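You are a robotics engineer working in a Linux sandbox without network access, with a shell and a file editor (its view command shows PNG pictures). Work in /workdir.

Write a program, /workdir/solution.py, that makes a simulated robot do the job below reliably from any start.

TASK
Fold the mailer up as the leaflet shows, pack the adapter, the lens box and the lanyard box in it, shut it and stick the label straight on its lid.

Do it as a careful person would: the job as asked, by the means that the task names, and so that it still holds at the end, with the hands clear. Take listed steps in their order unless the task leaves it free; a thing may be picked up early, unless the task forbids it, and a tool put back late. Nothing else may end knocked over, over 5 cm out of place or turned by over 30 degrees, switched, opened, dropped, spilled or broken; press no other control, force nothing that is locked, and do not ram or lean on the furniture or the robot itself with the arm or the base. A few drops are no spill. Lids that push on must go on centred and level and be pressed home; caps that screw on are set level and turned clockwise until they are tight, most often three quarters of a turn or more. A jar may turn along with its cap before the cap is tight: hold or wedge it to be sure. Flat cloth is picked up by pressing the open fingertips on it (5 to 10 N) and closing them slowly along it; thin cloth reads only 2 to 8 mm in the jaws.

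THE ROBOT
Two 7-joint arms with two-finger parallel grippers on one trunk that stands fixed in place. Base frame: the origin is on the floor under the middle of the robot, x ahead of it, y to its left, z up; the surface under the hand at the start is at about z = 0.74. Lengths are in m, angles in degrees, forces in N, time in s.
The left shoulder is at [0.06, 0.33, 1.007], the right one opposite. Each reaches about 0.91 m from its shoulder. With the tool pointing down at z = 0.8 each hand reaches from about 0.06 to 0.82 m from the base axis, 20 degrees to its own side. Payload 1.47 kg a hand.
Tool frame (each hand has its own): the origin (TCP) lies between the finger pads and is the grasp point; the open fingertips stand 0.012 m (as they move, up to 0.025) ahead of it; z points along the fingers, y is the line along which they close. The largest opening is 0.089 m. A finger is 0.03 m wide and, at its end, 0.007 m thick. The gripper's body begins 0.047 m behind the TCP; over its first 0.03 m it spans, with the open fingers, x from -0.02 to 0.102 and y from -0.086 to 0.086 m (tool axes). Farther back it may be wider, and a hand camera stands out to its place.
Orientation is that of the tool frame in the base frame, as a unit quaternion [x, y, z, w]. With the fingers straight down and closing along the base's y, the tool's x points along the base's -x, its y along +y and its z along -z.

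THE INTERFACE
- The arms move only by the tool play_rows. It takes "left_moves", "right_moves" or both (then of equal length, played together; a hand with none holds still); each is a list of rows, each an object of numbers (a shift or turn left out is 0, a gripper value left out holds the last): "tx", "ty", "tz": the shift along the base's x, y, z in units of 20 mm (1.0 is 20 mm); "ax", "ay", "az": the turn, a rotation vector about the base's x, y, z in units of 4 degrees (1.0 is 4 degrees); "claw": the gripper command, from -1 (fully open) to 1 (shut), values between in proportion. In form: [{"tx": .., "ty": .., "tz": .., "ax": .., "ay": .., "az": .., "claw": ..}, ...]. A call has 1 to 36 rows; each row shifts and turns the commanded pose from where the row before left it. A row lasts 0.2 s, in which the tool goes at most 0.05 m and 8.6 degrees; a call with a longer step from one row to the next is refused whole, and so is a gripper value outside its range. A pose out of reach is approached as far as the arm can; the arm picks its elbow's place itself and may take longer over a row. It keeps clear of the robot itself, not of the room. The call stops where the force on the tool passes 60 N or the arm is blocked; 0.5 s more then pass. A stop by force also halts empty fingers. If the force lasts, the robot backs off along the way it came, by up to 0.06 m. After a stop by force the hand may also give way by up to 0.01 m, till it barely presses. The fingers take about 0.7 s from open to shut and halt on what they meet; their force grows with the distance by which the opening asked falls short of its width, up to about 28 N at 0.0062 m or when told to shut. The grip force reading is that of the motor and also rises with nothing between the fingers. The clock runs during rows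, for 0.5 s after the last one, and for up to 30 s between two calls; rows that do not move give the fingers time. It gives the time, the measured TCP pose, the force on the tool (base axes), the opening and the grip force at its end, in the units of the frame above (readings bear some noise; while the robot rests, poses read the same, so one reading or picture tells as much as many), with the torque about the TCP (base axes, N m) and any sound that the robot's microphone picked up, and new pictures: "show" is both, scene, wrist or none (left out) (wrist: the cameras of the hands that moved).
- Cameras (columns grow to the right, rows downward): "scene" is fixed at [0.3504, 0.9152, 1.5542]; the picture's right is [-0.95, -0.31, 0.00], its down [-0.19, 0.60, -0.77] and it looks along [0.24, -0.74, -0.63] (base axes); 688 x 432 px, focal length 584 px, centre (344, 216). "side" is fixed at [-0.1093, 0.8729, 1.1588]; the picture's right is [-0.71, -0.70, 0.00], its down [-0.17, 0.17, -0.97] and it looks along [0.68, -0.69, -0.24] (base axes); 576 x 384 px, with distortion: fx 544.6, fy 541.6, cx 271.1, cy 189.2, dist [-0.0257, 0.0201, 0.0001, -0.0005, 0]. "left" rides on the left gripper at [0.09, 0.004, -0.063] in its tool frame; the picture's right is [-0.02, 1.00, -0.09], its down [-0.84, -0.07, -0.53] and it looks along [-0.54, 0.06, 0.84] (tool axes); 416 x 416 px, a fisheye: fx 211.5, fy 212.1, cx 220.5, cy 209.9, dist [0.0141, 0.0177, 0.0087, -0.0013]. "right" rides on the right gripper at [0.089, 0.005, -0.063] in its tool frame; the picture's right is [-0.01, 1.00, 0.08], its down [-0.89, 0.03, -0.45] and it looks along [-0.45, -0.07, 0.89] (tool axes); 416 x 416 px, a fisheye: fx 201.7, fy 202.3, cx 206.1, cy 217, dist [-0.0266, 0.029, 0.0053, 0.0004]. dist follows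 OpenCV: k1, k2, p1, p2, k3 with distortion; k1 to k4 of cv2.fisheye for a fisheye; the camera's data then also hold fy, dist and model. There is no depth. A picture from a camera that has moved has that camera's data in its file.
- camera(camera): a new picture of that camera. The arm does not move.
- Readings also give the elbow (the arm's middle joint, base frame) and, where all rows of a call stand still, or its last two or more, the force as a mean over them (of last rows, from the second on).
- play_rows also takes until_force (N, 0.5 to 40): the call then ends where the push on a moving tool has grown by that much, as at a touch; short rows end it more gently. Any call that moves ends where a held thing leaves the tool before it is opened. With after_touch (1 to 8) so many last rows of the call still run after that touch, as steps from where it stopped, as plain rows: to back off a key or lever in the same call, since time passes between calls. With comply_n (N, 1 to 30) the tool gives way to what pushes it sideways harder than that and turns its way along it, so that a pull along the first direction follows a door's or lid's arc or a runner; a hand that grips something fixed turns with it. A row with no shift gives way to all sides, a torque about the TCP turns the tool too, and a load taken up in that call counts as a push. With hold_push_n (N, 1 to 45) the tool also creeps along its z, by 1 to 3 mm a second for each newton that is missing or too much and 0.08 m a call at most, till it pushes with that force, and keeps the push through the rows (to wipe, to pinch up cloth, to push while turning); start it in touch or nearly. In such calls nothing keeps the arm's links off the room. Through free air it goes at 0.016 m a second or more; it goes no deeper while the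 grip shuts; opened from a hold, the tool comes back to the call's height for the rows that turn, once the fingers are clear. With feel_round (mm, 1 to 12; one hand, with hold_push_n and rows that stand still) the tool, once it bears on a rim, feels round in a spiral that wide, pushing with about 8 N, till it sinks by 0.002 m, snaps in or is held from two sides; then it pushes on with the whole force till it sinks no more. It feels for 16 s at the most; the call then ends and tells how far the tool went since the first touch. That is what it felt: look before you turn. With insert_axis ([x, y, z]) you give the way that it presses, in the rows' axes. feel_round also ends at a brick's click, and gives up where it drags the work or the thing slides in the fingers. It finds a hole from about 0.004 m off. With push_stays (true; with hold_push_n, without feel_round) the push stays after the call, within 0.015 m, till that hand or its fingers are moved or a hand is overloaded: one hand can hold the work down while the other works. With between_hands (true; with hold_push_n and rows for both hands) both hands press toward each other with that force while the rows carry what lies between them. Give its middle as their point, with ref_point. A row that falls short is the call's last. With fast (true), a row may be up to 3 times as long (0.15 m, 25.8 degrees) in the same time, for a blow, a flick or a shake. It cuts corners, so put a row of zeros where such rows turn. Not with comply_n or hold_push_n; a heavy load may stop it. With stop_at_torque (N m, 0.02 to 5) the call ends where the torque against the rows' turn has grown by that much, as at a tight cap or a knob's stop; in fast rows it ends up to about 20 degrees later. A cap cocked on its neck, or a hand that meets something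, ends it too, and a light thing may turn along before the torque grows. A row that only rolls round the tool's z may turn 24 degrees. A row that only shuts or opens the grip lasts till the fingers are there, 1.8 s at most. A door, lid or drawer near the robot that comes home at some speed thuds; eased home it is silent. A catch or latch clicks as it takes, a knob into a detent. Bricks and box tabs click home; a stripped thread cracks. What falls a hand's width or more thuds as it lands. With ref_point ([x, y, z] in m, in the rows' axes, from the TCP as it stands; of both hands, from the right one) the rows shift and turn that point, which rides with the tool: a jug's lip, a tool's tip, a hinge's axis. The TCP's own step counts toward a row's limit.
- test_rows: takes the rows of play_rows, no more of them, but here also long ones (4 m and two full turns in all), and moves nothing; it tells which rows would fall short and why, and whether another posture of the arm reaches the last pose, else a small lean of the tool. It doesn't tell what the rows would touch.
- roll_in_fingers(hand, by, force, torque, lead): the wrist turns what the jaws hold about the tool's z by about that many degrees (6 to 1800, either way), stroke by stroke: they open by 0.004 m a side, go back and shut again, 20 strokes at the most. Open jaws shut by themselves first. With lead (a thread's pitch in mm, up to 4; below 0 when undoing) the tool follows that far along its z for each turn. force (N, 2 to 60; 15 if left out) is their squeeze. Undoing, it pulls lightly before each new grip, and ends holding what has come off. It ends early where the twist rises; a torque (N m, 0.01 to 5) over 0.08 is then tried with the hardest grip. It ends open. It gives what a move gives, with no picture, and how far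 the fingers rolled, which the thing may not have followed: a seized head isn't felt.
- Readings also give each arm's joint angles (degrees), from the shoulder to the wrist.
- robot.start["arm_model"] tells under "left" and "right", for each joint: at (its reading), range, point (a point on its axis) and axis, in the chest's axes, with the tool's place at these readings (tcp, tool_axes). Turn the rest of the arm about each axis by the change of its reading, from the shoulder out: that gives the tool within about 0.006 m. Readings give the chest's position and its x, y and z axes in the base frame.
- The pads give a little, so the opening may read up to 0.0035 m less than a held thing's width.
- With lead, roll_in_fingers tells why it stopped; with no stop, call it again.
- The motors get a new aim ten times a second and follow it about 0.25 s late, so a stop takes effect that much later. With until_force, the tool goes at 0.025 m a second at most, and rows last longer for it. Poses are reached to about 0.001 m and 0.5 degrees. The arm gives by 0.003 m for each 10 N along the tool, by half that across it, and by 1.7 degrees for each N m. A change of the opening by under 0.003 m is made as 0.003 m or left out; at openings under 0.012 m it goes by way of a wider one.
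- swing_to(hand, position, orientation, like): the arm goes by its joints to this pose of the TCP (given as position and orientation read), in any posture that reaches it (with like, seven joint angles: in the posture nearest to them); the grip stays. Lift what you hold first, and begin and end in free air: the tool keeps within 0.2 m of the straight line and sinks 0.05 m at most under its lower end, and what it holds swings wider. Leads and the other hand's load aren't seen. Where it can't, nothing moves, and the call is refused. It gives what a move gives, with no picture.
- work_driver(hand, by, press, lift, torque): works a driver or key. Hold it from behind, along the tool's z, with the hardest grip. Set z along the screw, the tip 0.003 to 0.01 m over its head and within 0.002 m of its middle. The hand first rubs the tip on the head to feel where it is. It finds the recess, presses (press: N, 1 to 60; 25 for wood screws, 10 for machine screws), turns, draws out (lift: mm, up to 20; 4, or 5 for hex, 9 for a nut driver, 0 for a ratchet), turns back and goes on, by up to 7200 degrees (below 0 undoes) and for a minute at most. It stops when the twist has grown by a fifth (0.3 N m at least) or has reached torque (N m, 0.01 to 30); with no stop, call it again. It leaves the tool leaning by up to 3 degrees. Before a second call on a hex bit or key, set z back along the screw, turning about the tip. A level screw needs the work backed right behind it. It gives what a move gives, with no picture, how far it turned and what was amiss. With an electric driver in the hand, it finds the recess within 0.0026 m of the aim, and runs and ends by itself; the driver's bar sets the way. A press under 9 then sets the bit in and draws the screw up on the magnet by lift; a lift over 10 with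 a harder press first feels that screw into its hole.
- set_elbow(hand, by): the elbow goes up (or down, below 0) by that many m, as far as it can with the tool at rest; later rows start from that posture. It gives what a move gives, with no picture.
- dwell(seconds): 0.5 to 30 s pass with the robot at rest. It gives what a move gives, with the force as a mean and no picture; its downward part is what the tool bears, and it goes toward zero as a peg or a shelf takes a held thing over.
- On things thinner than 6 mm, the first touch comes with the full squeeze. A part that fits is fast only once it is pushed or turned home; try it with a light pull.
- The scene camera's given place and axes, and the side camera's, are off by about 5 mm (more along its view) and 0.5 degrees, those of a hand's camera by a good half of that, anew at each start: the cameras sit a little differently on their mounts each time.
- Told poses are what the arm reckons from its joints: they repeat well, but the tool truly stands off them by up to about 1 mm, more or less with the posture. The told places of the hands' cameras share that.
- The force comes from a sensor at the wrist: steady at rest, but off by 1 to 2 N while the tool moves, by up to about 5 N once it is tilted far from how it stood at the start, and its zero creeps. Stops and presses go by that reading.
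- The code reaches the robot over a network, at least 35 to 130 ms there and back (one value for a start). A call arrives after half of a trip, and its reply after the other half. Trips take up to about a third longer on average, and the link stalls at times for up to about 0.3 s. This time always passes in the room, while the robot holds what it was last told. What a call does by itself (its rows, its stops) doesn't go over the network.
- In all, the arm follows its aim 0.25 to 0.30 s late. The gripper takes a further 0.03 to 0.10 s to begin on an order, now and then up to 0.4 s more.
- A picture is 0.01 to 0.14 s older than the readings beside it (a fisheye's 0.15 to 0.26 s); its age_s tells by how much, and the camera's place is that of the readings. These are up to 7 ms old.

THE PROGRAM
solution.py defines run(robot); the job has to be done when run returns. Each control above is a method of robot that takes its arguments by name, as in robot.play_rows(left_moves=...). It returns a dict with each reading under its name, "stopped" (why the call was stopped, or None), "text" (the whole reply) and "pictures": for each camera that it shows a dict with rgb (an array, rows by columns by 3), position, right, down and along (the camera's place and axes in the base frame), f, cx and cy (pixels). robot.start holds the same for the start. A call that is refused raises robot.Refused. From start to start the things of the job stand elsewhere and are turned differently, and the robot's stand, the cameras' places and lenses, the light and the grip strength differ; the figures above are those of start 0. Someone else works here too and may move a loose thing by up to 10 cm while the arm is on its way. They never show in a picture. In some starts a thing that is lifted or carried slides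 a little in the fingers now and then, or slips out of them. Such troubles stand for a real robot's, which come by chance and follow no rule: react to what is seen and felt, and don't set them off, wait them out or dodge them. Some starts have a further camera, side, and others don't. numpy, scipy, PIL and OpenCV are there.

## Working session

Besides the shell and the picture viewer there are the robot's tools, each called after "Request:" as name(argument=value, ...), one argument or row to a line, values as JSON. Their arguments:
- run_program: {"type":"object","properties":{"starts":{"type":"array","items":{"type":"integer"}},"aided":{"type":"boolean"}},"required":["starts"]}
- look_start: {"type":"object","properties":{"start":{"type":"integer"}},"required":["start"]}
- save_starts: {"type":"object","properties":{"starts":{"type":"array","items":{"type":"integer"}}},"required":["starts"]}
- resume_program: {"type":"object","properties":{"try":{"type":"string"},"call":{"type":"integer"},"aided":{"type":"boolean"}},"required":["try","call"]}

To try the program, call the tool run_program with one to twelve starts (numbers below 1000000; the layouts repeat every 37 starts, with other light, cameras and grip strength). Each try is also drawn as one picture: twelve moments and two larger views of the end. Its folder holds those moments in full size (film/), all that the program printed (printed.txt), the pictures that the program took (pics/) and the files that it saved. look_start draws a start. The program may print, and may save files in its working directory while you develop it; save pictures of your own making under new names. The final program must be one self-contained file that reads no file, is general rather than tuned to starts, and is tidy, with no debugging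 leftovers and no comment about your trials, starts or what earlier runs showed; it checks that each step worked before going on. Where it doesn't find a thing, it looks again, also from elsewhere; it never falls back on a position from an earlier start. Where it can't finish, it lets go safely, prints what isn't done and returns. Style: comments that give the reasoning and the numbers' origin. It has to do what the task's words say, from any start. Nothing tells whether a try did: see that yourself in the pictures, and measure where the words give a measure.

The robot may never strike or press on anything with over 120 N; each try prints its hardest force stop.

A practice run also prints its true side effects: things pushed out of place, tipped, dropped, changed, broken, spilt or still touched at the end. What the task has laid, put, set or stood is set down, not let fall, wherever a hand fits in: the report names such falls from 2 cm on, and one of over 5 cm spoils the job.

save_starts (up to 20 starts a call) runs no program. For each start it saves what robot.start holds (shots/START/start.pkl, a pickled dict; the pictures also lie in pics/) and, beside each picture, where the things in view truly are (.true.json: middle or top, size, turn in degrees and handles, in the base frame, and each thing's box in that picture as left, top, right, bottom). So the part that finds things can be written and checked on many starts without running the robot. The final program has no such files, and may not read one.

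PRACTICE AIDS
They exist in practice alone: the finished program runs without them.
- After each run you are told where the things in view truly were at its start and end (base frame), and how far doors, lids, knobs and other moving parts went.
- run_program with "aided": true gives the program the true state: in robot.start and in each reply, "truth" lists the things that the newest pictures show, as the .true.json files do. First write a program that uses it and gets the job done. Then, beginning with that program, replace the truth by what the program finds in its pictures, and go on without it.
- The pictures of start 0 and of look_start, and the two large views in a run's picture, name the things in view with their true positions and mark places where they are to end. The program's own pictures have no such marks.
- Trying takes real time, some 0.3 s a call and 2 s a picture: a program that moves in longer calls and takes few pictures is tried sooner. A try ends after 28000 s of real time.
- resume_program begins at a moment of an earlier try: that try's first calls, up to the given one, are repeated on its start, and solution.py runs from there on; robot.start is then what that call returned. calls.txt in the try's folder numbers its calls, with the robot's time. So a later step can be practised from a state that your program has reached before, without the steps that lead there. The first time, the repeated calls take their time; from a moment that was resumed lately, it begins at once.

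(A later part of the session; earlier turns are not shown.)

```bash
cd /workdir && cat src/g_pack.py
```

```text
# ---------------------------------------------------------------- packing

PACK_LEAN = -12  # leaning toward its camera keeps the hand off the upright lid
PACK_V = 3.0  # the tuck needs the room along the front wall
SLACK = 4.5  # by which the jaws open to let go between neighbours
WALL_ROOM = 57.0  # farther out, the outer finger's link would meet the side wall

# The jaws across a frame's u, leaned so far, with their tips so high over it and so wide.
Grip = namedtuple("Grip", "frame lean height width")


class Packing(Bench):
    """The left hand lays the three things side by side across the mailer."""

    def on_tray(self, points):
        return np.all(np.abs(frame_of(self.tray).local(points)[..., :2]) < size_of(self.tray)[:2] / 2)

    def find_item(self, name, views):
        """It lies on its broad face or, if it has fallen and looks too narrow, on its side."""
        width, length, height = ITEMS[name]
        for size in ((width, length, height), (height, length, width)):
            values, views = self.find(name, self.lookouts([-1], views), name, block_shape,
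                                      sized(self.table + TRAY_FLOOR, size), ITEM_SPREADS, 15)
            values["z"] = self.table + TRAY_FLOOR * self.on_tray(frame_of(values).origin)
            values = fit_edges(views, name, block_shape, values, ITEM_SPREADS, values).values
            if values["width"] > 0.8 * width:
                break
        return values

    def over_item(self, frame, lean, height, back=0.0, opening=0.0, **details):
        """The jaws across a frame's u, with their tips so high, and drawn back so far."""
        tool = aim(-90, 0, lean)
        return self.at(-1, height * UP - back * tool[:, 2], tool, opening, frame, **details)

    def choose_grip(self, item):
        """The frame and lean of the grip that the box needs or, where that is out of
        reach, of one that leans far toward the shoulder; and the measure that it spans."""
        arm, wing = self.hands.arms["left"], self.frame.point((-105, 30, 0))
        for lean, quarter in ((PACK_LEAN, 0), (25, 0), (25, 90), (45, 0), (45, 90), (60, 0), (60, 90)):
            options = []
            for half in (0, 180):
                frame = Frame(frame_of(item).origin, item["yaw"] + quarter + half)
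                postures = [arm.posture(*self.over_item(frame, lean, height)[:2]) for height in (10, 105)]
                if all(miss < 1 and abs(joints[6]) < 172 for joints, miss in postures):
                    camera_on_wing = np.linalg.norm(frame.point((0, -95, 0)) - wing) < 75
                    options.append((camera_on_wing, abs(postures[0][0][6]), half, frame))
            if options:
                return min(options)[-1], lean, "length" if quarter else "width"
        raise Trouble("it lies out of reach")

    def approach(self, name):
        """Comes down over a thing, looking again from just above it. Returns the grip for it."""
        self.park(-1)
        item = self.find_item(name, [self.look(-1)])
        for _ in range(4):
            frame, lean, span = self.choose_grip(item)
            self.travel(-1, self.over_item(frame, lean, 15, 70, item[span] + 11), 125)
            seen, item = item, self.find_item(name, [self.look(-1)])
            turned = wrap(item["yaw"] - seen["yaw"], 180)
            if np.linalg.norm(frame_of(item).origin - frame.origin) < 12 and abs(turned) < 12:
                frame = Frame(frame_of(item).origin, frame.yaw + turned)
                corner = 3 if self.on_tray(frame.point(SQUARE * (item[span] + 38, 42, 0))) else 7  # to clear its rim
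                self.widths[name] = item["width"]
                return Grip(frame, lean, max(item["height"] - 17, corner + FINGER[0] * abs(sin(lean))), item[span])
        raise Trouble(f"the {name} keeps moving")

    def pick(self, name, grip, spare=11):
        """A weak carton dents from 9 N and cracks at 13 N, or under a fast
        closing. It is squeezed with some 3 N for each mm asked beyond its width."""
        jaws, wide = partial(self.over_item, *grip[:3]), grip.width + spare
        self.go(-1, [jaws(45, wide)])
        check(not self.go(-1, [jaws(0, wide)], until_force=6), f"the fingers met something beside the {name}")
        for opening in np.arange(grip.width - 4.3, 10, -3.1):  # the jaws make no step under 3 mm
            self.go(-1, [jaws(0, grip.width)._replace(opening=each) for each in arc(wide, opening, 4)])
            wide = opening
            if self.hands.squeeze("left") > 3:
                break
        self.grip = grip._replace(width=self.hands.opening("left") + 0.5); self.note(f'gripped {name} seen {grip.width:.1f} g{self.hands.squeeze("left")}', -1)
        check(self.holding(), f"the {name} is not in the jaws")
        self.carried[-1] = jaws(0, grip.width)
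        self.go(-1, [self.shifted(-1, 45 * UP, rows=3)], carrying=True)

    def holding(self):
        """Empty jaws that stand part open read under 0.5 N."""
        return self.hands.squeeze("left") > 1.2

    def set_down(self, frame):
        """Lowers the thing to touch. If that comes early, it sits askew in the
        jaws or something is in the way, and it is put back to be taken anew."""
        _, lean, height, width = self.grip
        jaws = partial(self.over_item, frame, lean)
        self.go(-1, [jaws(z, 0, width)._replace(opening=None) for z in (height + 14, height - 2)],
                until_force=4, carrying=True); self.note('set', -1)
        if frame.local(self.hands.fingertips("left"))[2] > height + 16:
            self.put_back(-1)
            raise Trouble("it met something on the way down")
        del self.carried[-1]
        self.go(-1, [Way(self.hands.position("left")), Way(opening=width + SLACK), PAUSE])
        self.go(-1, [jaws(height + 25, 0, width + SLACK, rows=3), jaws(height + 25, 65, width + SLACK)])

    def fetch_nearer(self):
        """Sets a far thing down on the clearest table in easy reach."""
        frame, lean, height, width = self.grip
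        spot = Frame(self.plan.free_spot(self.frame), self.facing(-1, frame.origin)[0].yaw + 180)
        self.travel(-1, self.over_item(spot, lean, height + 50, 0, width)._replace(opening=None), 0, carrying=True)
        self.set_down(spot)

    def slot(self, u, v=PACK_V):
        return Frame(self.frame.point((u, v, CARD)), self.mailer["yaw"])

    def over_box(self, u, height=102, v=-10, opening=None):
        """The left hand above the mailer's walls and in front of its lid."""
        way = self.over_item(self.slot(u, v), PACK_LEAN, height, 0, 40 if opening is None else opening)
        return way._replace(opening=opening)

    def watch_box(self):
        """The right hand looks into the mailer, unless it holds it and does so already."""
        if self.hands.fingertips("right")[2] > self.table + BOX_TOP + 20:
            self.travel(1, self.at(1, (190, 0, 135), aim(180, 45)))
        return self.locate(1, "front", "back", "lid")

    def in_box(self, name):
        """A thing's place (u, v) if it lies in the mailer, else None. In that
        shade only its top shows its colour, and a wall may hide half of it."""
        view, (width, length, height) = self.watch_box(), ITEMS[name]
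        spots = np.array(list(product(range(-80, 81), range(-44, 45), [CARD + height])))
        seen = spots[sample(view.mask(name), view.project(self.frame.point(spots))) > 0.5]
        print("in box", len(seen) / width / length, seen.mean(axis=0) if len(seen) else 0)
        return tuple(seen.mean(axis=0)[:2]) if len(seen) > width * length / 4 else None

    def take(self, name):
        """Picks a thing up wherever it lies; after a slip, that may be in the mailer."""
        self.carried.clear()
        fallen = self.grip and self.in_box(name)
        if fallen:
            room = WALL_ROOM - self.widths[name] / 2 - 2
            u = np.clip(fallen[0], -room, room)
            self.travel(-1, self.over_box(-210, v=-40), 120)
            self.go(-1, [self.over_box(-130, v=-20), self.over_box(u)])
            self.pick(name, Grip(self.slot(u, fallen[1]), PACK_LEAN, self.grip.height, self.widths[name]), 14)
            self.go(-1, [self.over_box(u)], carrying=True)
            return
        self.pick(name, self.approach(name))
        if self.grip.lean != PACK_LEAN:
            self.fetch_nearer()
            self.pick(name, self.approach(name))

    def pack(self, name):
        """The first two go to the right and the left end, the last between them."""
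        if not (self.carried and self.holding() and self.grip.lean == PACK_LEAN):
            if self.carried and self.holding():
                self.put_back(-1)
            self.take(name)
        width = self.grip.width
        u = (WALL_ROOM - width / 2, width / 2 - WALL_ROOM, self.gap_middle())[len(self.packed)]
        self.travel(-1, self.over_box(-210, v=-40), 120, carrying=True)
        self.watch_box()
        check(self.holding(), f"the {name} has slipped out")
        self.go(-1, [self.over_box(-130, v=-20), self.over_box(u), self.over_box(u, 85, -5)], stride=30, carrying=True); self.note('over', -1)
        self.set_down(self.slot(u))
        self.leave_box(u)
        check(self.in_box(name), f"the {name} is not in the mailer")
        self.packed[name], self.grip = width, None

    def leave_box(self, u):
        self.go(-1, [self.over_box(u), self.over_box(-130, v=-20), self.over_box(-210, v=-40)])

    def gap_middle(self):
        right, left = [*self.packed.values(), 0, 0][:2]
        return (left - right) / 2

    def make_room(self, name):
        """Opening the jaws between the first two pushes them nearer to the walls
        than a hand could set them, so that the last fits with a finger on each
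        side. They go no farther, since the lid's wings come down along the walls.
        From here on the right hand keeps the mailer from sliding."""
        self.approach(name)
        u, wide = self.gap_middle(), self.widths[name] + 1 + SLACK  # its round edges make it look 1 mm narrower
        self.travel(-1, self.over_box(-210, v=-40, opening=0), 120)
        self.watch_box()
        on_wall = partial(self.at, 1, tool=aim(180, 55), corner=DOWN)
        self.go(1, [on_wall((89, 0, BOX_TOP + 25)), on_wall((89, 0, BOX_TOP + 6), rows=3),
                    on_wall((89, 0, BOX_TOP), push=10 * DOWN, rows=5), PAUSE]); self.note('held', 1)
        self.watch_box()
        self.go(-1, [self.over_box(-130, v=-20), self.over_box(u, opening=0), self.over_box(u, 48, PACK_V, 0)])
        check(not self.go(-1, [self.over_box(u, 14, PACK_V, 0)], until_force=5), "there is no gap in the mailer")
        self.go(-1, [self.over_box(u, 14, PACK_V, opening) for opening in arc(14, wide, 6)]
                + [PAUSE, self.over_box(u, 14, PACK_V, wide - 6), self.over_box(u, 40, PACK_V, wide - 6)]); self.note('spread', -1)
        self.leave_box(u)


# ---------------------------------------------------------------- the label

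# The label's front 20 mm stand out over the feeder's edge, and it bends there.
# Held by that tab at a steep pitch, the rest of it can lie flat on the lid.
TAB_CORNER = vec(35, -10, 0)  # in the label's frame: on that line, near the right end
TAB = 20.0
LAYING_PITCH = 40  # steeper, the wrist would be straight; flatter, the hand would meet the lid
HANGING = LAYING_PITCH + 5  # the label droops a little


class Labelling(Bench):
    """The right hand brings the label and the left one presses it on."""

    def find_label(self):
        """From in front of the feeder, the white label has the dark all round it."""
        for _ in range(3):
            label = frame_of(self.feeder)
            self.travel(1, self.at(1, (65, -50, 135), aim(180, 10, -10), OPEN, label))
            self.feeder, _ = self.find("label", self.lookouts([1], [self.look(1)]), "dark", feeder_shape,
                                       self.feeder, FEEDER_SPREADS, 50)
            if np.linalg.norm(frame_of(self.feeder).origin - label.origin) < 15:
                break
        return Frame(frame_of(self.feeder).point(LABEL_HEIGHT * UP), self.feeder["yaw"])

    def at_tab(self, frame, root, pitch, turned=np.eye(3), back=0.0, opening=0.0, **details):
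        """The lower pad under the raised tab, 4 mm short of its root."""
        tool = turned @ aim(180, 0, pitch - 90)
        return self.at(1, root - (4 + back) * tool[:, 2], tool, opening, frame, pad=FORWARD, **details)

    def peel_label(self):
        """The lower finger raises the tab half way from below before the jaws
        shut, since a push on its edge would buckle it. Pulled by its middle,
        the label clings harder than the feeder weighs; by a corner it peels off."""
        def unease(pitch):
            """The wrist should not be straight, nor a joint near its stop."""
            joints, miss = self.hands.arms["right"].posture(*self.at_tab(label, TAB_CORNER, pitch)[:2])
            return 10 * miss + lack(abs(joints[5]), 30) + lack(180 - np.abs(joints), 25).sum() - pitch / 100

        def jaws(v=0.0, z=0.0, roll=0.0, **details):
            return self.at_tab(label, TAB_CORNER + (0, v, z), pitch, turn((0, -1, 0), roll), **details)

        label = self.find_label()
        pitch = min(range(25, 66, 10), key=unease)
        print("pitch", pitch)
        v, z = -TAB * sin(pitch / 2) * vec(sin(pitch), cos(pitch))
        below = z - (TAB * (sin(pitch) - sin(pitch / 2)) + 4) / cos(pitch)  # the pad passes 4 mm from the edge
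        wide = (4 - below) / cos(pitch)  # the upper finger stays above the label
        self.travel(1, jaws(v, below, back=70, opening=wide), 150)
        self.go(1, [jaws(v, below, opening=wide, rows=6), PAUSE]); self.note('under', 1)
        idle = self.hands.force("right")
        self.go(1, [jaws(v, z, opening=wide, rows=4), jaws(-1, opening=wide / 2, rows=4), jaws(rows=5), PAUSE]); self.note('pinched', 1)
        for lift in (3, 6, 9, 12):
            self.go(1, [jaws(0, lift, lift / 3, rows=3), PAUSE])
            check(np.linalg.norm(self.hands.force("right") - idle) < 12, "the label does not peel off")
        self.carried[1] = jaws(FEEDER_MIDDLE[1], 3); self.note('lifted', 1)
        self.go(1, [jaws(15, 35), jaws(15, 75)], stride=12)

    def see_label(self, middle, tilt, spreads):
        """By how much the label is turned and shifted from a place in the
        mailer's frame, or None if it doesn't hide the lid there."""
        view = self.look(-1)
        expected = {**self.mailer, **dict(zip(("u", "v", "height"), middle)), "turn": 0.0, "tilt": tilt}
        seen = fit([view], "card", labelled_shape, expected, {**spreads, "u": 6, "v": 6, "turn": 6}).values
        hidden = view.draw(mailer_shape(seen, view))[1] - view.draw(labelled_shape(seen, view))[1]
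        print("label", seen["u"] - middle[0], seen["v"] - middle[1], seen["turn"], cv2.mean(1 - view.mask("card"), hidden & view.known)[0])
        if cv2.mean(1 - view.mask("card"), hidden & view.known)[0] < 0.7:
            return None
        return seen["turn"], vec(seen["u"], seen["v"], seen["height"]) - middle

    def watch_lid(self):
        self.travel(-1, self.at(-1, (75, 55, 135), aim(165, 25, 3)))

    def dab(self, u, v):
        """Waypoints on which the left fingertips press a point of the label."""
        def above(z, **details):
            return self.at(-1, (-LABEL_U - u, v, BOX_TOP + z), aim(180, 25, 8), corner=DOWN, **details)

        return [above(15), above(1, rows=3), above(-1, push=8 * DOWN, rows=2), stay(1), above(15, rows=2)]

    def lay_label(self):
        """Holds the label over the lid and lines it up by what the other hand
        sees. Its far edge comes down first and the rest is lowered round that
        edge; the other hand presses it on before the jaws let go."""
        def root(slope, lift=0.0):
            length = LABEL_SIZE[1] / 2 - TAB_CORNER[1]
            return vec(LABEL_U, LABEL_SIZE[1] / 2 - length * cos(slope), BOX_TOP + length * sin(slope) + lift)

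        def jaws(slope, lift=0.0, **details):
            turned = turn(tilt @ UP, -askew)
            corner = root(slope, lift) + turned @ (TAB_CORNER * (1, 0, 0) - off)
            return self.at_tab(self.frame, corner, LAYING_PITCH, turned, **details)

        if not self.carried:
            self.peel_label()
        tilt, askew, off = turn((-1, 0, 0), HANGING), 0.0, np.zeros(3)
        self.watch_lid()
        self.locate(-1)
        self.travel(1, jaws(HANGING, 30), 170)
        for _ in range(3):
            self.go(1, [jaws(HANGING, 12, rows=3)]); self.note('over', -1)
            seen = self.see_label(root(HANGING, 12) - tilt @ (TAB_CORNER * (0, 1, 0)), tilt, {})
            if seen is None:
                self.carried.clear()
                raise Trouble("the label is not in the jaws")
            if abs(seen[0]) < 2 and np.linalg.norm(seen[1]) < 5:  # the pinch is surer than that
                break
            askew, off = askew + seen[0], off + seen[1]
        self.go(1, [jaws(slope) for slope in arc(HANGING + 14, 0, 8)] + [jaws(0, push=3 * DOWN), PAUSE]); self.note('laid', -1)
        *down, up = self.dab(-18, 12)
        self.go(-1, down); self.note('tacked', -1)
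        self.carried.clear()
        self.go(1, [jaws(0, 1, opening=12, rows=2), jaws(0, 1, back=35, opening=12, rows=4), jaws(0, 40, back=80, opening=12)])
        self.go(-1, [up])

    def press_label(self):
        """The last dab is on the lid's front edge, which these presses may have eased."""
        self.park(1)
        self.travel(-1, self.dab(-10, 10)[0], 100)
        self.go(-1, [way for spot in ((0, 10), (26, 18), (24, -18), (-24, -18), (-LABEL_U, -38)) for way in self.dab(*spot)])
        self.watch_lid(); self.note('end', -1)
        seen = self.see_label(vec(LABEL_U, 0, BOX_TOP), np.eye(3), MAILER_SPREADS)
        check(seen, "the label is not on the lid")
        check(abs(seen[0]) < 5, "the label is askew")


# ---------------------------------------------------------------- the job

TRIES = 3


class Job(Folding, Packing, Labelling):
    def steps(self):
        """In the leaflet's order."""
        return [("find the things", self.survey),
                ("lay the blank ready", self.place_blank),
                ("raise the front wall", self.raise_front),
                ("crease the front wall", self.crease_front),
                ("fold the back wall", self.fold_back),
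                ("fold the left side", partial(self.fold_side, -1)),
                ("fold the right side", partial(self.fold_side, 1)),
                ("pack the lens box", partial(self.pack, "lens box")),
                ("pack the lanyard box", partial(self.pack, "lanyard box")),
                ("make room for the adapter", partial(self.make_room, "adapter")),
                ("pack the adapter", partial(self.pack, "adapter")),
                ("fold the right wing", partial(self.fold_wing, 1)),
                ("fold the left wing", partial(self.fold_wing, -1)),
                ("crease the tuck", self.crease_tuck),
                ("shut the lid", self.shut_lid),
                ("lay the label on the lid", self.lay_label),
                ("press the label on straight", self.press_label)]

    def attempt(self, name, step, tries=TRIES):
        """Each step begins by looking, so it can be tried again from wherever it failed."""
        for _ in range(tries):
            try:
                step()
                return True
            except (Trouble, self.robot.Refused) as trouble:
                print(f"Trying to {name}: {trouble}.")
                self.let_go()
        return False


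def run(robot):
    job = Job(robot)
    steps = job.steps()
    while steps and job.attempt(*steps[0]):
        steps.pop(0)
    for side in list(job.carried):
        job.attempt("put back what is in hand", partial(job.put_back, side), 1)
    for side in HAND:
        job.attempt("take a hand clear", partial(job.park, side))
    print("Not done: " + "; ".join(name for name, _ in steps) if steps else "The mailer is packed, shut and labelled.")
```

```bash
cd /workdir && cat src/b_arm.py; cat dev/armstart.py; cat dev/dbg.py
```

```text
# ---------------------------------------------------------------- the arms

OPEN = 88.8  # the jaws' largest opening
WRIST = 270.0  # from the fingertips back to the wrist
FINGER = vec(15, 6.5)  # half a fingertip's width, and its thickness
# N m per radian at each joint, from pressing the hands on a table and
# comparing the commanded with the measured pose.
JOINT_STIFFNESS = vec(900, 1250, 900, 850, 850, 700, 700)
TOOL_GIVE = vec(0.15, 0.15, 0.3)  # mm per N along the tool's axes (data sheet)

# A commanded TCP pose, the jaws' opening and the least number of rows to it.
Way = namedtuple("Way", "position tool opening rows", defaults=(None, None, None, 1))
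PAUSE = Way(rows=2)  # two still rows make the force reading a mean
SHORT = re.compile(r"out of reach.*?short by ([\d.]+) m and ([\d.]+) degrees")


def finger_length(opening):
    """How far the fingertips stand ahead of the TCP: 12 mm when open; they
    swing on 55 mm links that then stand 35.5 mm out and 42 mm ahead."""
    return 12.0 - 42.0 + np.sqrt(55.0**2 - (35.5 - (OPEN - opening) / 2) ** 2)


class Arm:
    """Kinematics of one arm, from the model that the robot gives."""

    def __init__(self, start, hand):
        model = start["arm_model"][hand]
        chest = np.array(start["chest position"])
        self.zero = np.array(model["at"])
        self.limits = np.array(model["range"]).T + [[3], [-3]]
        self.limits[0, 3] = 35.0  # the elbow is stretched at about 23 degrees; keep some bend
        self.limits[:, 6] = -720, 720  # the last joint is wrapped into its range afterwards
        self.points = 1000 * (np.array(model["point"]) + chest)
        self.axes = unit(model["axis"])
        self.tcp = 1000 * (np.array(model["tcp"]) + chest)
        self.tool = Rotation.from_matrix(np.array(model["tool_axes"]).T).as_matrix()
        self.shoulder = self.points[0]

    def forward(self, joints):
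        """TCP, tool orientation, and a point on and the axis of each joint."""
        rotation, shift, points, axes = np.eye(3), np.zeros(3), [], []
        for point, axis, angle in zip(self.points, self.axes, joints - self.zero):
            points.append(rotation @ point + shift)
            axes.append(rotation @ axis)
            step = turn(axis, angle)
            shift = shift + rotation @ (point - step @ point)
            rotation = rotation @ step
        return rotation @ self.tcp + shift, rotation @ self.tool, np.array(points), np.array(axes)

    def solve(self, position, tool, joints, tidy=False):
        """Joint angles for a pose, near the given ones, and the miss in mm.
        With `tidy`, the spare freedom keeps the elbow up and the last joint
        off its stops."""
        joints = np.array(joints, float)
        for count in range(45):
            tcp, now, points, axes = self.forward(joints)
            error = np.r_[position - tcp, 300 * np.radians(turn_between(now, tool))]
            tidying = tidy and count < 25
            if np.linalg.norm(error) < 0.1 and not tidying:
                break
            jacobian = np.vstack([np.cross(axes, tcp - points).T, 300 * axes.T])
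            for _ in range(2):  # the second time without joints that press on a stop
                inverse = jacobian.T @ np.linalg.inv(jacobian @ jacobian.T + 100 * np.eye(6))
                step = np.degrees(inverse @ error)
                jacobian[:, joints == np.where(step < 0, *self.limits)] = 0
            if tidying:
                wish = np.zeros(7)
                wish[2] = -0.3 * joints[2]
                wish[6] = np.clip(joints[6], -150, 150) - joints[6]
                step += wish - inverse @ jacobian @ wish
            joints = np.clip(joints + step * min(1.0, 20 / (np.abs(step).max() + 1e-9)), *self.limits)
        return joints, np.linalg.norm(error)

    def posture(self, position, tool):
        """The elbow-up joint angles for a pose, and the miss in mm."""
        wrist = position - 250 * tool[:, 2] - self.shoulder
        seed = vec(heading(*wrist[:2]) * self.axes[0, 2], 20, 0, 95, 0, 65, 0)
        now = self.forward(seed)
        seed[6] = turn_between(now[1], tool) @ now[3][6]
        joints, _ = self.solve(position, tool, seed)
        joints[6] = wrap(joints[6])
        return self.solve(position, tool, joints, tidy=True)

    def give(self, joints, force):
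        """How far the TCP yields to a force on the tool."""
        tcp, tool, points, axes = self.forward(joints)
        jacobian = np.cross(axes, tcp - points).T
        in_joints = jacobian @ (jacobian.T @ force / JOINT_STIFFNESS) / 1000
        return in_joints + tool @ (tool.T @ force * TOOL_GIVE)


class Hands:
    """Moves the hands through waypoints. Rows are steps from the commanded
    pose, which differs from the measured one under load, so it is tracked."""

    def __init__(self, robot):
        self.robot, self.reply = robot, robot.start
        self.arms = {hand: Arm(robot.start, hand) for hand in HANDS}
        self.command = {hand: Way(self.position(hand), self.tool(hand), self.opening(hand))
                        for hand in HANDS}
        self.clicks = 0

    def call(self, control, **arguments):
        self.reply = control(**arguments)
        self.clicks += "click" in self.reply["text"]

    def position(self, hand):
        return 1000 * np.array(self.reply[hand + "_position"])

    def tool(self, hand):
        return Rotation.from_quat(self.reply[hand + "_orientation"]).as_matrix()

    def opening(self, hand):
        return 1000 * self.reply[hand + "_gripper_width"]

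    def force(self, hand):
        return np.array(self.reply[hand + "_ft_force"])

    def squeeze(self, hand):
        return self.reply[hand + "_grasp_force"]

    def joints(self, hand):
        return np.array(self.reply[hand + "_joint angles"])

    def fingertips(self, hand):
        return self.position(hand) + self.tool(hand)[:, 2] * finger_length(self.opening(hand))

    def balls(self, looking):
        """Middles and radii of balls that cover what a hand's camera sees of the arms."""
        balls = []
        for hand in HANDS:
            tip, (_, across, along) = self.fingertips(hand), self.tool(hand).T
            for (back, out, radius), sign in product(((8, 3, 21), (24, 6, 21), (42, 8, 23), (66, 14, 28)), (-1, 1)):
                balls.append((tip - back * along + sign * (self.opening(hand) / 2 + out) * across, radius))
            balls += [(tip - 112 * along + out * across, 50) for out in (-45, -15, 15, 45)]
            if hand != looking:
                wrist, elbow = tip - WRIST * along, 1000 * np.array(self.reply[hand + "_elbow"])
                balls += [(tip - 100 * along + out * self.tool(hand)[:, 0], 28) for out in (60, 95)]
                balls += [(place, 60) for place in np.linspace(tip - 150 * along, wrist, 4)]
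                balls += [(place, 70) for place in np.linspace(wrist, elbow, 7)]
        return balls

    def way(self, hand, frame, tip, tool, opening=0.0, pad=None, corner=None, push=None, rows=1):
        """The waypoint that puts the middle between the fingertips at `tip`.
        With `pad`, a direction, it is the pad's end of the finger on that side,
        and with `corner` the fingertips' foremost corner in that direction."""
        offset = vec(0, 0, finger_length(opening))
        if pad is not None:
            offset[1] = np.sign(pad @ tool[:, 1]) * opening / 2
        if corner is not None:
            offset[:2] = np.clip(10 * (corner @ tool[:, :2]), -1, 1) * (FINGER + (0, opening / 2))
        tool = frame.orient(tool)
        way = Way(frame.point(tip) - tool @ (offset * (1, frame.side, 1)), tool, opening, rows)
        return way if push is None else self.pushing(hand, way, frame.axes @ push)

    def pushing(self, hand, way, force):
        """The waypoint moved as far into the work as makes that force."""
        joints, _ = self.arms[hand].solve(way.position, way.tool, self.joints(hand))
        return way._replace(position=way.position + self.arms[hand].give(joints, force))

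    def _steps(self, hand, ways, stride):
        """One waypoint a row; a row may turn 8.6 degrees at the most. Going down
        is slow, so that the force stop acts in time if something is in the way."""
        last, steps = self.command[hand], []
        for way in ways:
            way = Way(*(old if new is None else new for old, new in zip(last, way)))
            shift, rotvec = way.position - last.position, turn_between(last.tool, way.tool)
            rows = int(np.ceil(max(way.rows, np.linalg.norm(shift) / stride, -shift[2] / 16,
                                   np.linalg.norm(rotvec) / 8.4) - 1e-6))
            for part in np.arange(1, rows + 1) / rows:
                steps.append(Way(last.position + part * shift, from_rotvec(part * rotvec) @ last.tool,
                                 last.opening + part * (way.opening - last.opening)))
            last = way
        return steps

    @staticmethod
    def _row(last, way):
        values = np.r_[(way.position - last.position) / 20, turn_between(last.tool, way.tool) / 4]
        row = dict(zip(("tx", "ty", "tz", "ax", "ay", "az"), values.tolist()))
        if abs(way.opening - last.opening) > 1e-6:
            row["claw"] = float(np.clip(1 - 2 * way.opening / OPEN, -1, 1))
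        return row

    def move(self, paths, stride=40.0, carrying=False, **options):
        """Plays {hand: waypoints}. Returns why it was stopped, or None.

        The robot stops when something leaves its fingers. A flap that they
        only brush counts too, so the move goes on unless `carrying`. It also
        goes on after a row that is only just out of reach."""
        while any(paths.values()):
            steps = {hand: self._steps(hand, paths.get(hand, []), stride) for hand in HANDS}
            count = min(36, max(map(len, steps.values())))  # a call takes 36 rows
            parts = {hand: [self.command[hand]] + steps[hand][:count] for hand in HANDS}
            parts = {hand: part + part[-1:] * (count + 1 - len(part)) for hand, part in parts.items()}
            rows = {hand + "_moves": [self._row(*pair) for pair in zip(parts[hand], parts[hand][1:])]
                    for hand in HANDS if steps[hand]}
            self.call(self.robot.play_rows, **rows, **options)
            stopped, short = self.reply["stopped"], SHORT.search(self.reply["text"])
            told = re.search(r"row (\d+)", stopped or (short[0] if short else ""))
            row = int(told[1]) if told else count
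            for hand, part in parts.items():
                self.command[hand] = part[row]
                if stopped or f"{hand} hand out of reach" in self.reply["text"]:
                    self._after_stop(hand, stopped or "", part[row - bool(stopped)], part[row])
            if stopped and (carrying or "left the tool" not in stopped):
                return stopped
            if short and (float(short[1]) > 0.015 or float(short[2]) > 12):
                return short[0]
            paths = {hand: [parts[hand][row]] * bool(stopped) + steps[hand][row:] for hand in HANDS}
        return None

    def _after_stop(self, hand, stopped, before, after):
        """Follows what the robot says it has done with the commanded pose."""
        if "row's line" in stopped:
            along = after.position - before.position
            part = (self.position(hand) - before.position) @ along / (along @ along + 1e-9)
            self.command[hand] = after._replace(position=before.position + part * along)
        else:
            self.command[hand] = Way(self.position(hand), self.tool(hand), before.opening)

    def swing(self, hand, way):
        """Goes by the joints, through free air, to a pose in a tidy posture."""
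        like, _ = self.arms[hand].posture(way.position, way.tool)
        if np.abs(like - self.joints(hand)).max() < 20:
            return
        try:
            self.call(self.robot.swing_to, hand=hand, position=(way.position / 1000).tolist(),
                      orientation=Rotation.from_matrix(way.tool).as_quat().tolist(), like=like.tolist())
        except self.robot.Refused:
            return
        if self.reply["stopped"]:
            for each in HANDS:
                self._after_stop(each, self.reply["stopped"], self.command[each], None)
        else:
            self.command[hand] = way._replace(opening=self.command[hand].opening)

    def travel(self, hand, way, height, carrying=False):
        """Goes up to a height, straight across and down to a pose.

        A swing may dip by 80 mm, so the way across is made of rows. They turn
        the tool as evenly turning joints would, which keeps the wrist off its
        stops; a swing on the spot then sets the elbow right."""
        arm, now = self.arms[hand], self.command[hand]
        if (np.linalg.norm(way.position - now.position) < 30
                and np.abs(arm.posture(way.position, way.tool)[0] - self.joints(hand)).max() < 25):
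            return self.move({hand: [way]}, carrying=carrying)
        first, last = (place + UP * max(0, height - place[2]) for place in (now.position, way.position))
        joints, (goal, _) = self.joints(hand), arm.posture(last, way.tool)
        count = int(max(np.abs(goal - joints).max() / 24, np.linalg.norm(last - first) / 120)) + 1
        across = [Way(first + part * (last - first), arm.forward(joints + part * (goal - joints))[1])
                  for part in np.arange(1, count) / count]
        stopped = self.move({hand: [Way(first), *across, way._replace(position=last)]}, carrying=carrying)
        if stopped and "out of reach" not in stopped:
            return stopped
        self.swing(hand, Way(last, way.tool))
        if np.allclose(self.command[hand].position, way.position):
            return None
        return self.move({hand: [way._replace(position=last), way]}, carrying=carrying)

ARM_START={'arm_model': {'left': {'at': [-38.01, -15.47, -11.89, 122.51, -3.23, 72.74, 131.5], 'range': [[-175.0, 175.0], [-116.0, 118.0], [-175.0, 175.0], [-3.0, 181.0], [-175.0, 175.0], [-95.0, 178.0], [-175.0, 175.0]], 'point': [[0.06, 0.33, 0.0], [0.06, 0.33, 0.0], [-0.0016, 0.2819, 0.2824], [0.0308, 0.3209, 0.2961], [0.2594, 0.586, 0.2679], [0.2594, 0.586, 0.2679], [0.3097, 0.6428, 0.1708]], 'axis': [[0.0, 0.0, -1.0], [-0.6158, 0.7879, 0.0], [0.2101, 0.1642, -0.9638], [-0.7591, 0.6487, -0.0549], [-0.6325, -0.715, 0.2979], [-0.7492, 0.6624, -0.0011], [-0.0001, 0.0016, 1.0]], 'slides': [False, False, False, False, False, False, False], 'tcp': [0.3097, 0.6425, 0.021], 'tool_axes': [[-1.0, -0.0003, -0.0001], [-0.0003, 1.0, -0.0016], [0.0001, -0.0016, -1.0]]}, 'right': {'at': [-12.13, 21.32, 44.41, 93.15, -15.55, 71.9, -144.8], 'range': [[-175.0, 175.0], [-116.0, 118.0],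 [-175.0, 175.0], [-3.0, 181.0], [-175.0, 175.0], [-95.0, 178.0], [-175.0, 175.0]], 'point': [[0.06, -0.33, 0.0], [0.06, -0.33, 0.0], [0.1641, -0.3524, 0.2729], [0.206, -0.3238, 0.2593], [0.503, -0.1398, 0.2239], [0.503, -0.1398, 0.2239], [0.5652, -0.0961, 0.1269]], 'axis': [[0.0, 0.0, 1.0], [0.2101, 0.9777, 0.0], [0.3555, -0.0764, 0.9316], [-0.4872, 0.8354, 0.2544], [0.777, 0.5476, -0.3105], [-0.5762, 0.8173, -0.0004], [0.0004, -0.0002, -1.0]], 'slides': [False, False, False, False, False, False, False], 'tcp': [0.5652, -0.0961, -0.0229], 'tool_axes': [[-1.0, 0.0002, -0.0004], [0.0002, 1.0, -0.0002], [0.0004, -0.0002, -1.0]]}}}
ARM_START['chest position']=[-0.0001, -0.0002, 1.0069]


# ---- dev only
import contextlib, builtins, time, pickle, traceback
np.set_printoptions(precision=1,suppress=True,linewidth=250,legacy='1.25')
def print(*a):
    def f(x):
        if isinstance(x,float): return round(x,2)
        if isinstance(x,(list,tuple)): return [f(y) for y in x]
        return x
    with open('log.txt','a') as o: builtins.print(*map(f,a),file=o)
def myname(n): return n[7:].replace('wall top','top').replace(' wall','').replace(' flap','').replace('lid wing','wing')
def short(n): return {'front':'F','back':'B','lid':'lid','tuck':'tuck'}.get(n) or ''.join(w[0] for w in n.split()).upper()
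class Spy:
    def __init__(s,robot):
        s.r=robot; s.start=dict(robot.start); s.start.setdefault('arm_model',ARM_START['arm_model']); s.Refused=robot.Refused
        s.n=0; s.T={}; s.take(robot.start); s.last=s.start; s.J=[]
        if 'left_position' not in s.start: s.start.update(s.dwell(seconds=0.5))
    def take(s,r):
        if r.get('truth'): s.fresh=set()
        for t in r.get('truth') or []: s.T[t['name']]=t; s.fresh.add(t['name'])
    def __getattr__(s,name):
        def f(**kw):
            try: r=getattr(s.r,name)(**kw)
            except s.Refused as e: print(f'  [{s.n}] REFUSED',name,str(e)[:120]); raise
            s.n+=1; s.take(r)
            if name=='swing_to': print(f'  [{s.n}] swing',kw['hand'],np.int32(s.last[kw['hand']+'_joint angles']),np.int32(r[kw['hand']+'_joint angles']))
            if 'clock' in r: s.last=r; s.J.append(np.r_[r['left_joint angles'],r['right_joint angles']])
            if name=='camera': s.pic=r['pictures']
            if r.get('stopped') and 'as much as was asked' not in r['stopped']: print(f'  [{s.n}] STOP',r['stopped'][:130])
            ex=[l for l in r['text'].split('\n') if not l.startswith(('left_','right_','left joints','right joints','chest','clock','stop','taken'))]
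            if ex: print(f'  [{s.n}] {name}:',str(ex)[:300])
            return r
        return f
    def angles(s): return {myname(n):t['now'] for n,t in s.T.items() if 'now' in t and n.startswith('mailer') and n in s.fresh}
    def frame(s):
        m=s.T['mailer']; o=1000*np.array(m['centre'])
        if not 'z0' in s.__dict__: s.z0=np.mean([1000*m['foot_top_z'][0],o[2]-1.4,1000*m['foot_top_z'][1]-2.8])
        o[2]=s.z0; return Frame(o,m['yaw'])
class Dev(Job):
    shots=[]
    def aided(s): return 'mailer' in s.robot.T
    def things(s):
        S=s.robot; F=S.frame(); out=[]
        for n in (*ITEMS,'label'):
            if n in S.fresh and (7<=s.stage<=10 if n!='label' else s.stage>=15):
                t=S.T[n]; p=F.local(1000*np.array(t['centre']))
                if abs(p[0])<100 or n=='label': out.append(f"{n[:3]}{np.int32(np.round(p))}y{wrap(t['yaw']-F.yaw,180):.0f}t{t['tilt']}")
        return ' '.join(out)
    def state(s):
        S=s.robot; F=S.frame(); d=F.local(s.frame.origin)
        return (f"d{np.r_[d[:2],wrap(s.frame.yaw-F.yaw)]} t{S.T['mailer']['tilt']} "
            +' '.join(f"{short(n)}={a:.0f}"+(f"({s.mailer[n]:.0f})" if n in s.free else '') for n,a in sorted(S.angles().items()) if abs(a-s.mailer.get(n,0))>(7 if n[-3:] in('top','ner') else 4) and not(n[-3:]=='ear' and -25<a<0 and s.stage>3) or n in s.free)+''.join(f' {short(n)}({s.mailer[n]:.0f})' for n in s.free if n not in S.angles())+' '+s.things())
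    def note(s,label,side):
        S=s.robot; out=[]; s.free=()
        if s.aided() and NOTES: S.camera(camera=HAND[side])
        F=S.frame() if s.aided() else s.frame
        for h in HANDS:
            f=s.hands.force(h)
            if h==HAND[side] or np.linalg.norm(f)>4: out+=[h[0].upper(),np.int32(np.round(F.local(s.hands.fingertips(h)))),f'w{s.hands.opening(h):.1f}',np.int32(np.round(f@F.axes))]
        print(' ',S.n,label,*out,s.state() if s.aided() and NOTES else '')
    def look(s,side):
        v=super().look(side); S=s.robot; h=HAND[side]
        s.shots.append(dict(n=S.n,stage=s.stage,hand=h,picture=S.pic[h],reply={k:x for k,x in s.hands.reply.items() if k not in('pictures','truth')},mount=s.mounts[h],prior=dict(s.mailer),T=dict(S.T),free=s.free))
        return v
    def locate(s,side,*creases,**k):
        s.free=creases; b=s.frame; v=super().locate(side,*creases,**k)
        g=v.edges('card',mailer_shape(s.mailer,v),2)[3]
        print(' ',s.robot.n,'loc',HAND[side][0],f'm{np.mean(np.abs(g)<1.5):.2f}/{len(g)} mv',np.int32(np.round(np.r_[b.local(s.frame.origin)[:2],s.frame.yaw-b.yaw])),s.state() if s.aided() else ' '.join(f'{short(n)}({s.mailer[n]:.0f})' for n in creases))
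        return v
    def touch_blank(s,side):
        z=super().touch_blank(side); print('  touch',z,'seen',s.table,'true',s.robot.frame().origin[2] if s.aided() else 0); return z
NOTES=True; FIRST=0; LAST=99; LOAD=None; EXTRA=None; PATCH=None
def hang(J):
    J.park(-1)
    t=lambda s,u,z,**k:J.at(s,(u,32,z),aim(180,50),corner=INWARD,**k)
    for s in(-1,1): J.travel(s,t(s,140,110))
    J.locate(-1)
    P=lambda s:[t(s,115,45),t(s,96,40,rows=3),t(s,94,40,push=9*INWARD,rows=3),t(s,94,100,push=9*INWARD,rows=8),t(s,94,100,push=9*INWARD)._replace(tool=turn(J.frame.axes[:,0],40)@t(s,94,100).tool),stay(3)]
    J.go(1,P(1),P(-1)); J.note('hang',-1); J.note('hang',1)
def run(robot):
    S=Spy(robot); J=Dev(S); J.free=(); t0=time.time()
    if LOAD:
        d=pickle.load(open(LOAD,'rb')); S.T=d.pop('T'); S.z0=d.pop('z0'); S.n=d.pop('n'); S.fresh=set(); c=d.pop('command'); J.hands.command=J.hands.command if PATCH else {h:Way(*w) for h,w in c.items()}
        if 'plan' in d: P=Floorplan.__new__(Floorplan); P.__dict__.update(d['plan']); d['plan']=P
        if d.get('place'): d['place']=frame_of(d['place'])
        J.__dict__.update(d)
        if PATCH: PATCH(J)
    try:
        for J.stage,(name,step) in list(enumerate(J.steps()))[FIRST:LAST+1]:
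            print(f'## {J.stage} {name} call {S.n} t={S.last["clock"]:.0f}'); S.J=[]
            for attempt in range(3):
                try: step(); break
                except (Trouble,robot.Refused) as e:
                    print('TROUBLE',repr(e)[:200]); J.note('fail',-1); J.note('fail',1); J.let_go()
                    if attempt==2: raise
            if S.J:
                A=np.abs(np.array(S.J)); lim=[f"{'LR'[k]}J{j+1}={A[:,7*k+j].max():.0f}" for k in (0,1) for j,m in ((3,160),(6,168)) if A[:,7*k+j].max()>m]+[f"{'LR'[k]}J4min={A[:,7*k+3].min():.0f}" for k in (0,1) if A[:,7*k+3].min()<50]
                if lim: print('  limits',*lim)
            if J.stage in(1,6): print('  pose',J.frame.origin,J.frame.yaw)
            d={k:v for k,v in J.__dict__.items() if k not in('robot','hands')}
            if d.get('plan'): d['plan']=d['plan'].__dict__
            if d.get('place'): d['place']=values_of(d['place'])
            with contextlib.suppress(Exception): pickle.dump(dict(d,T=S.T,z0=S.__dict__.get('z0',740),n=S.n,command={h:tuple(w) for h,w in J.hands.command.items()}),open(f'state{J.stage+1}.pkl','wb'))
        if EXTRA: EXTRA(J)
        print('DONE',S.last['clock'],time.time()-t0)
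    except Exception as e:
        print('FAILED',repr(e)[:200] if isinstance(e,Trouble) else traceback.format_exc()[-900:])
        for h in HANDS: S.camera(camera=h)
        if J.aided() and 'x' in J.mailer: J.note('fail',-1)
    finally: pickle.dump(J.shots,open('shots.pkl','wb'))
```

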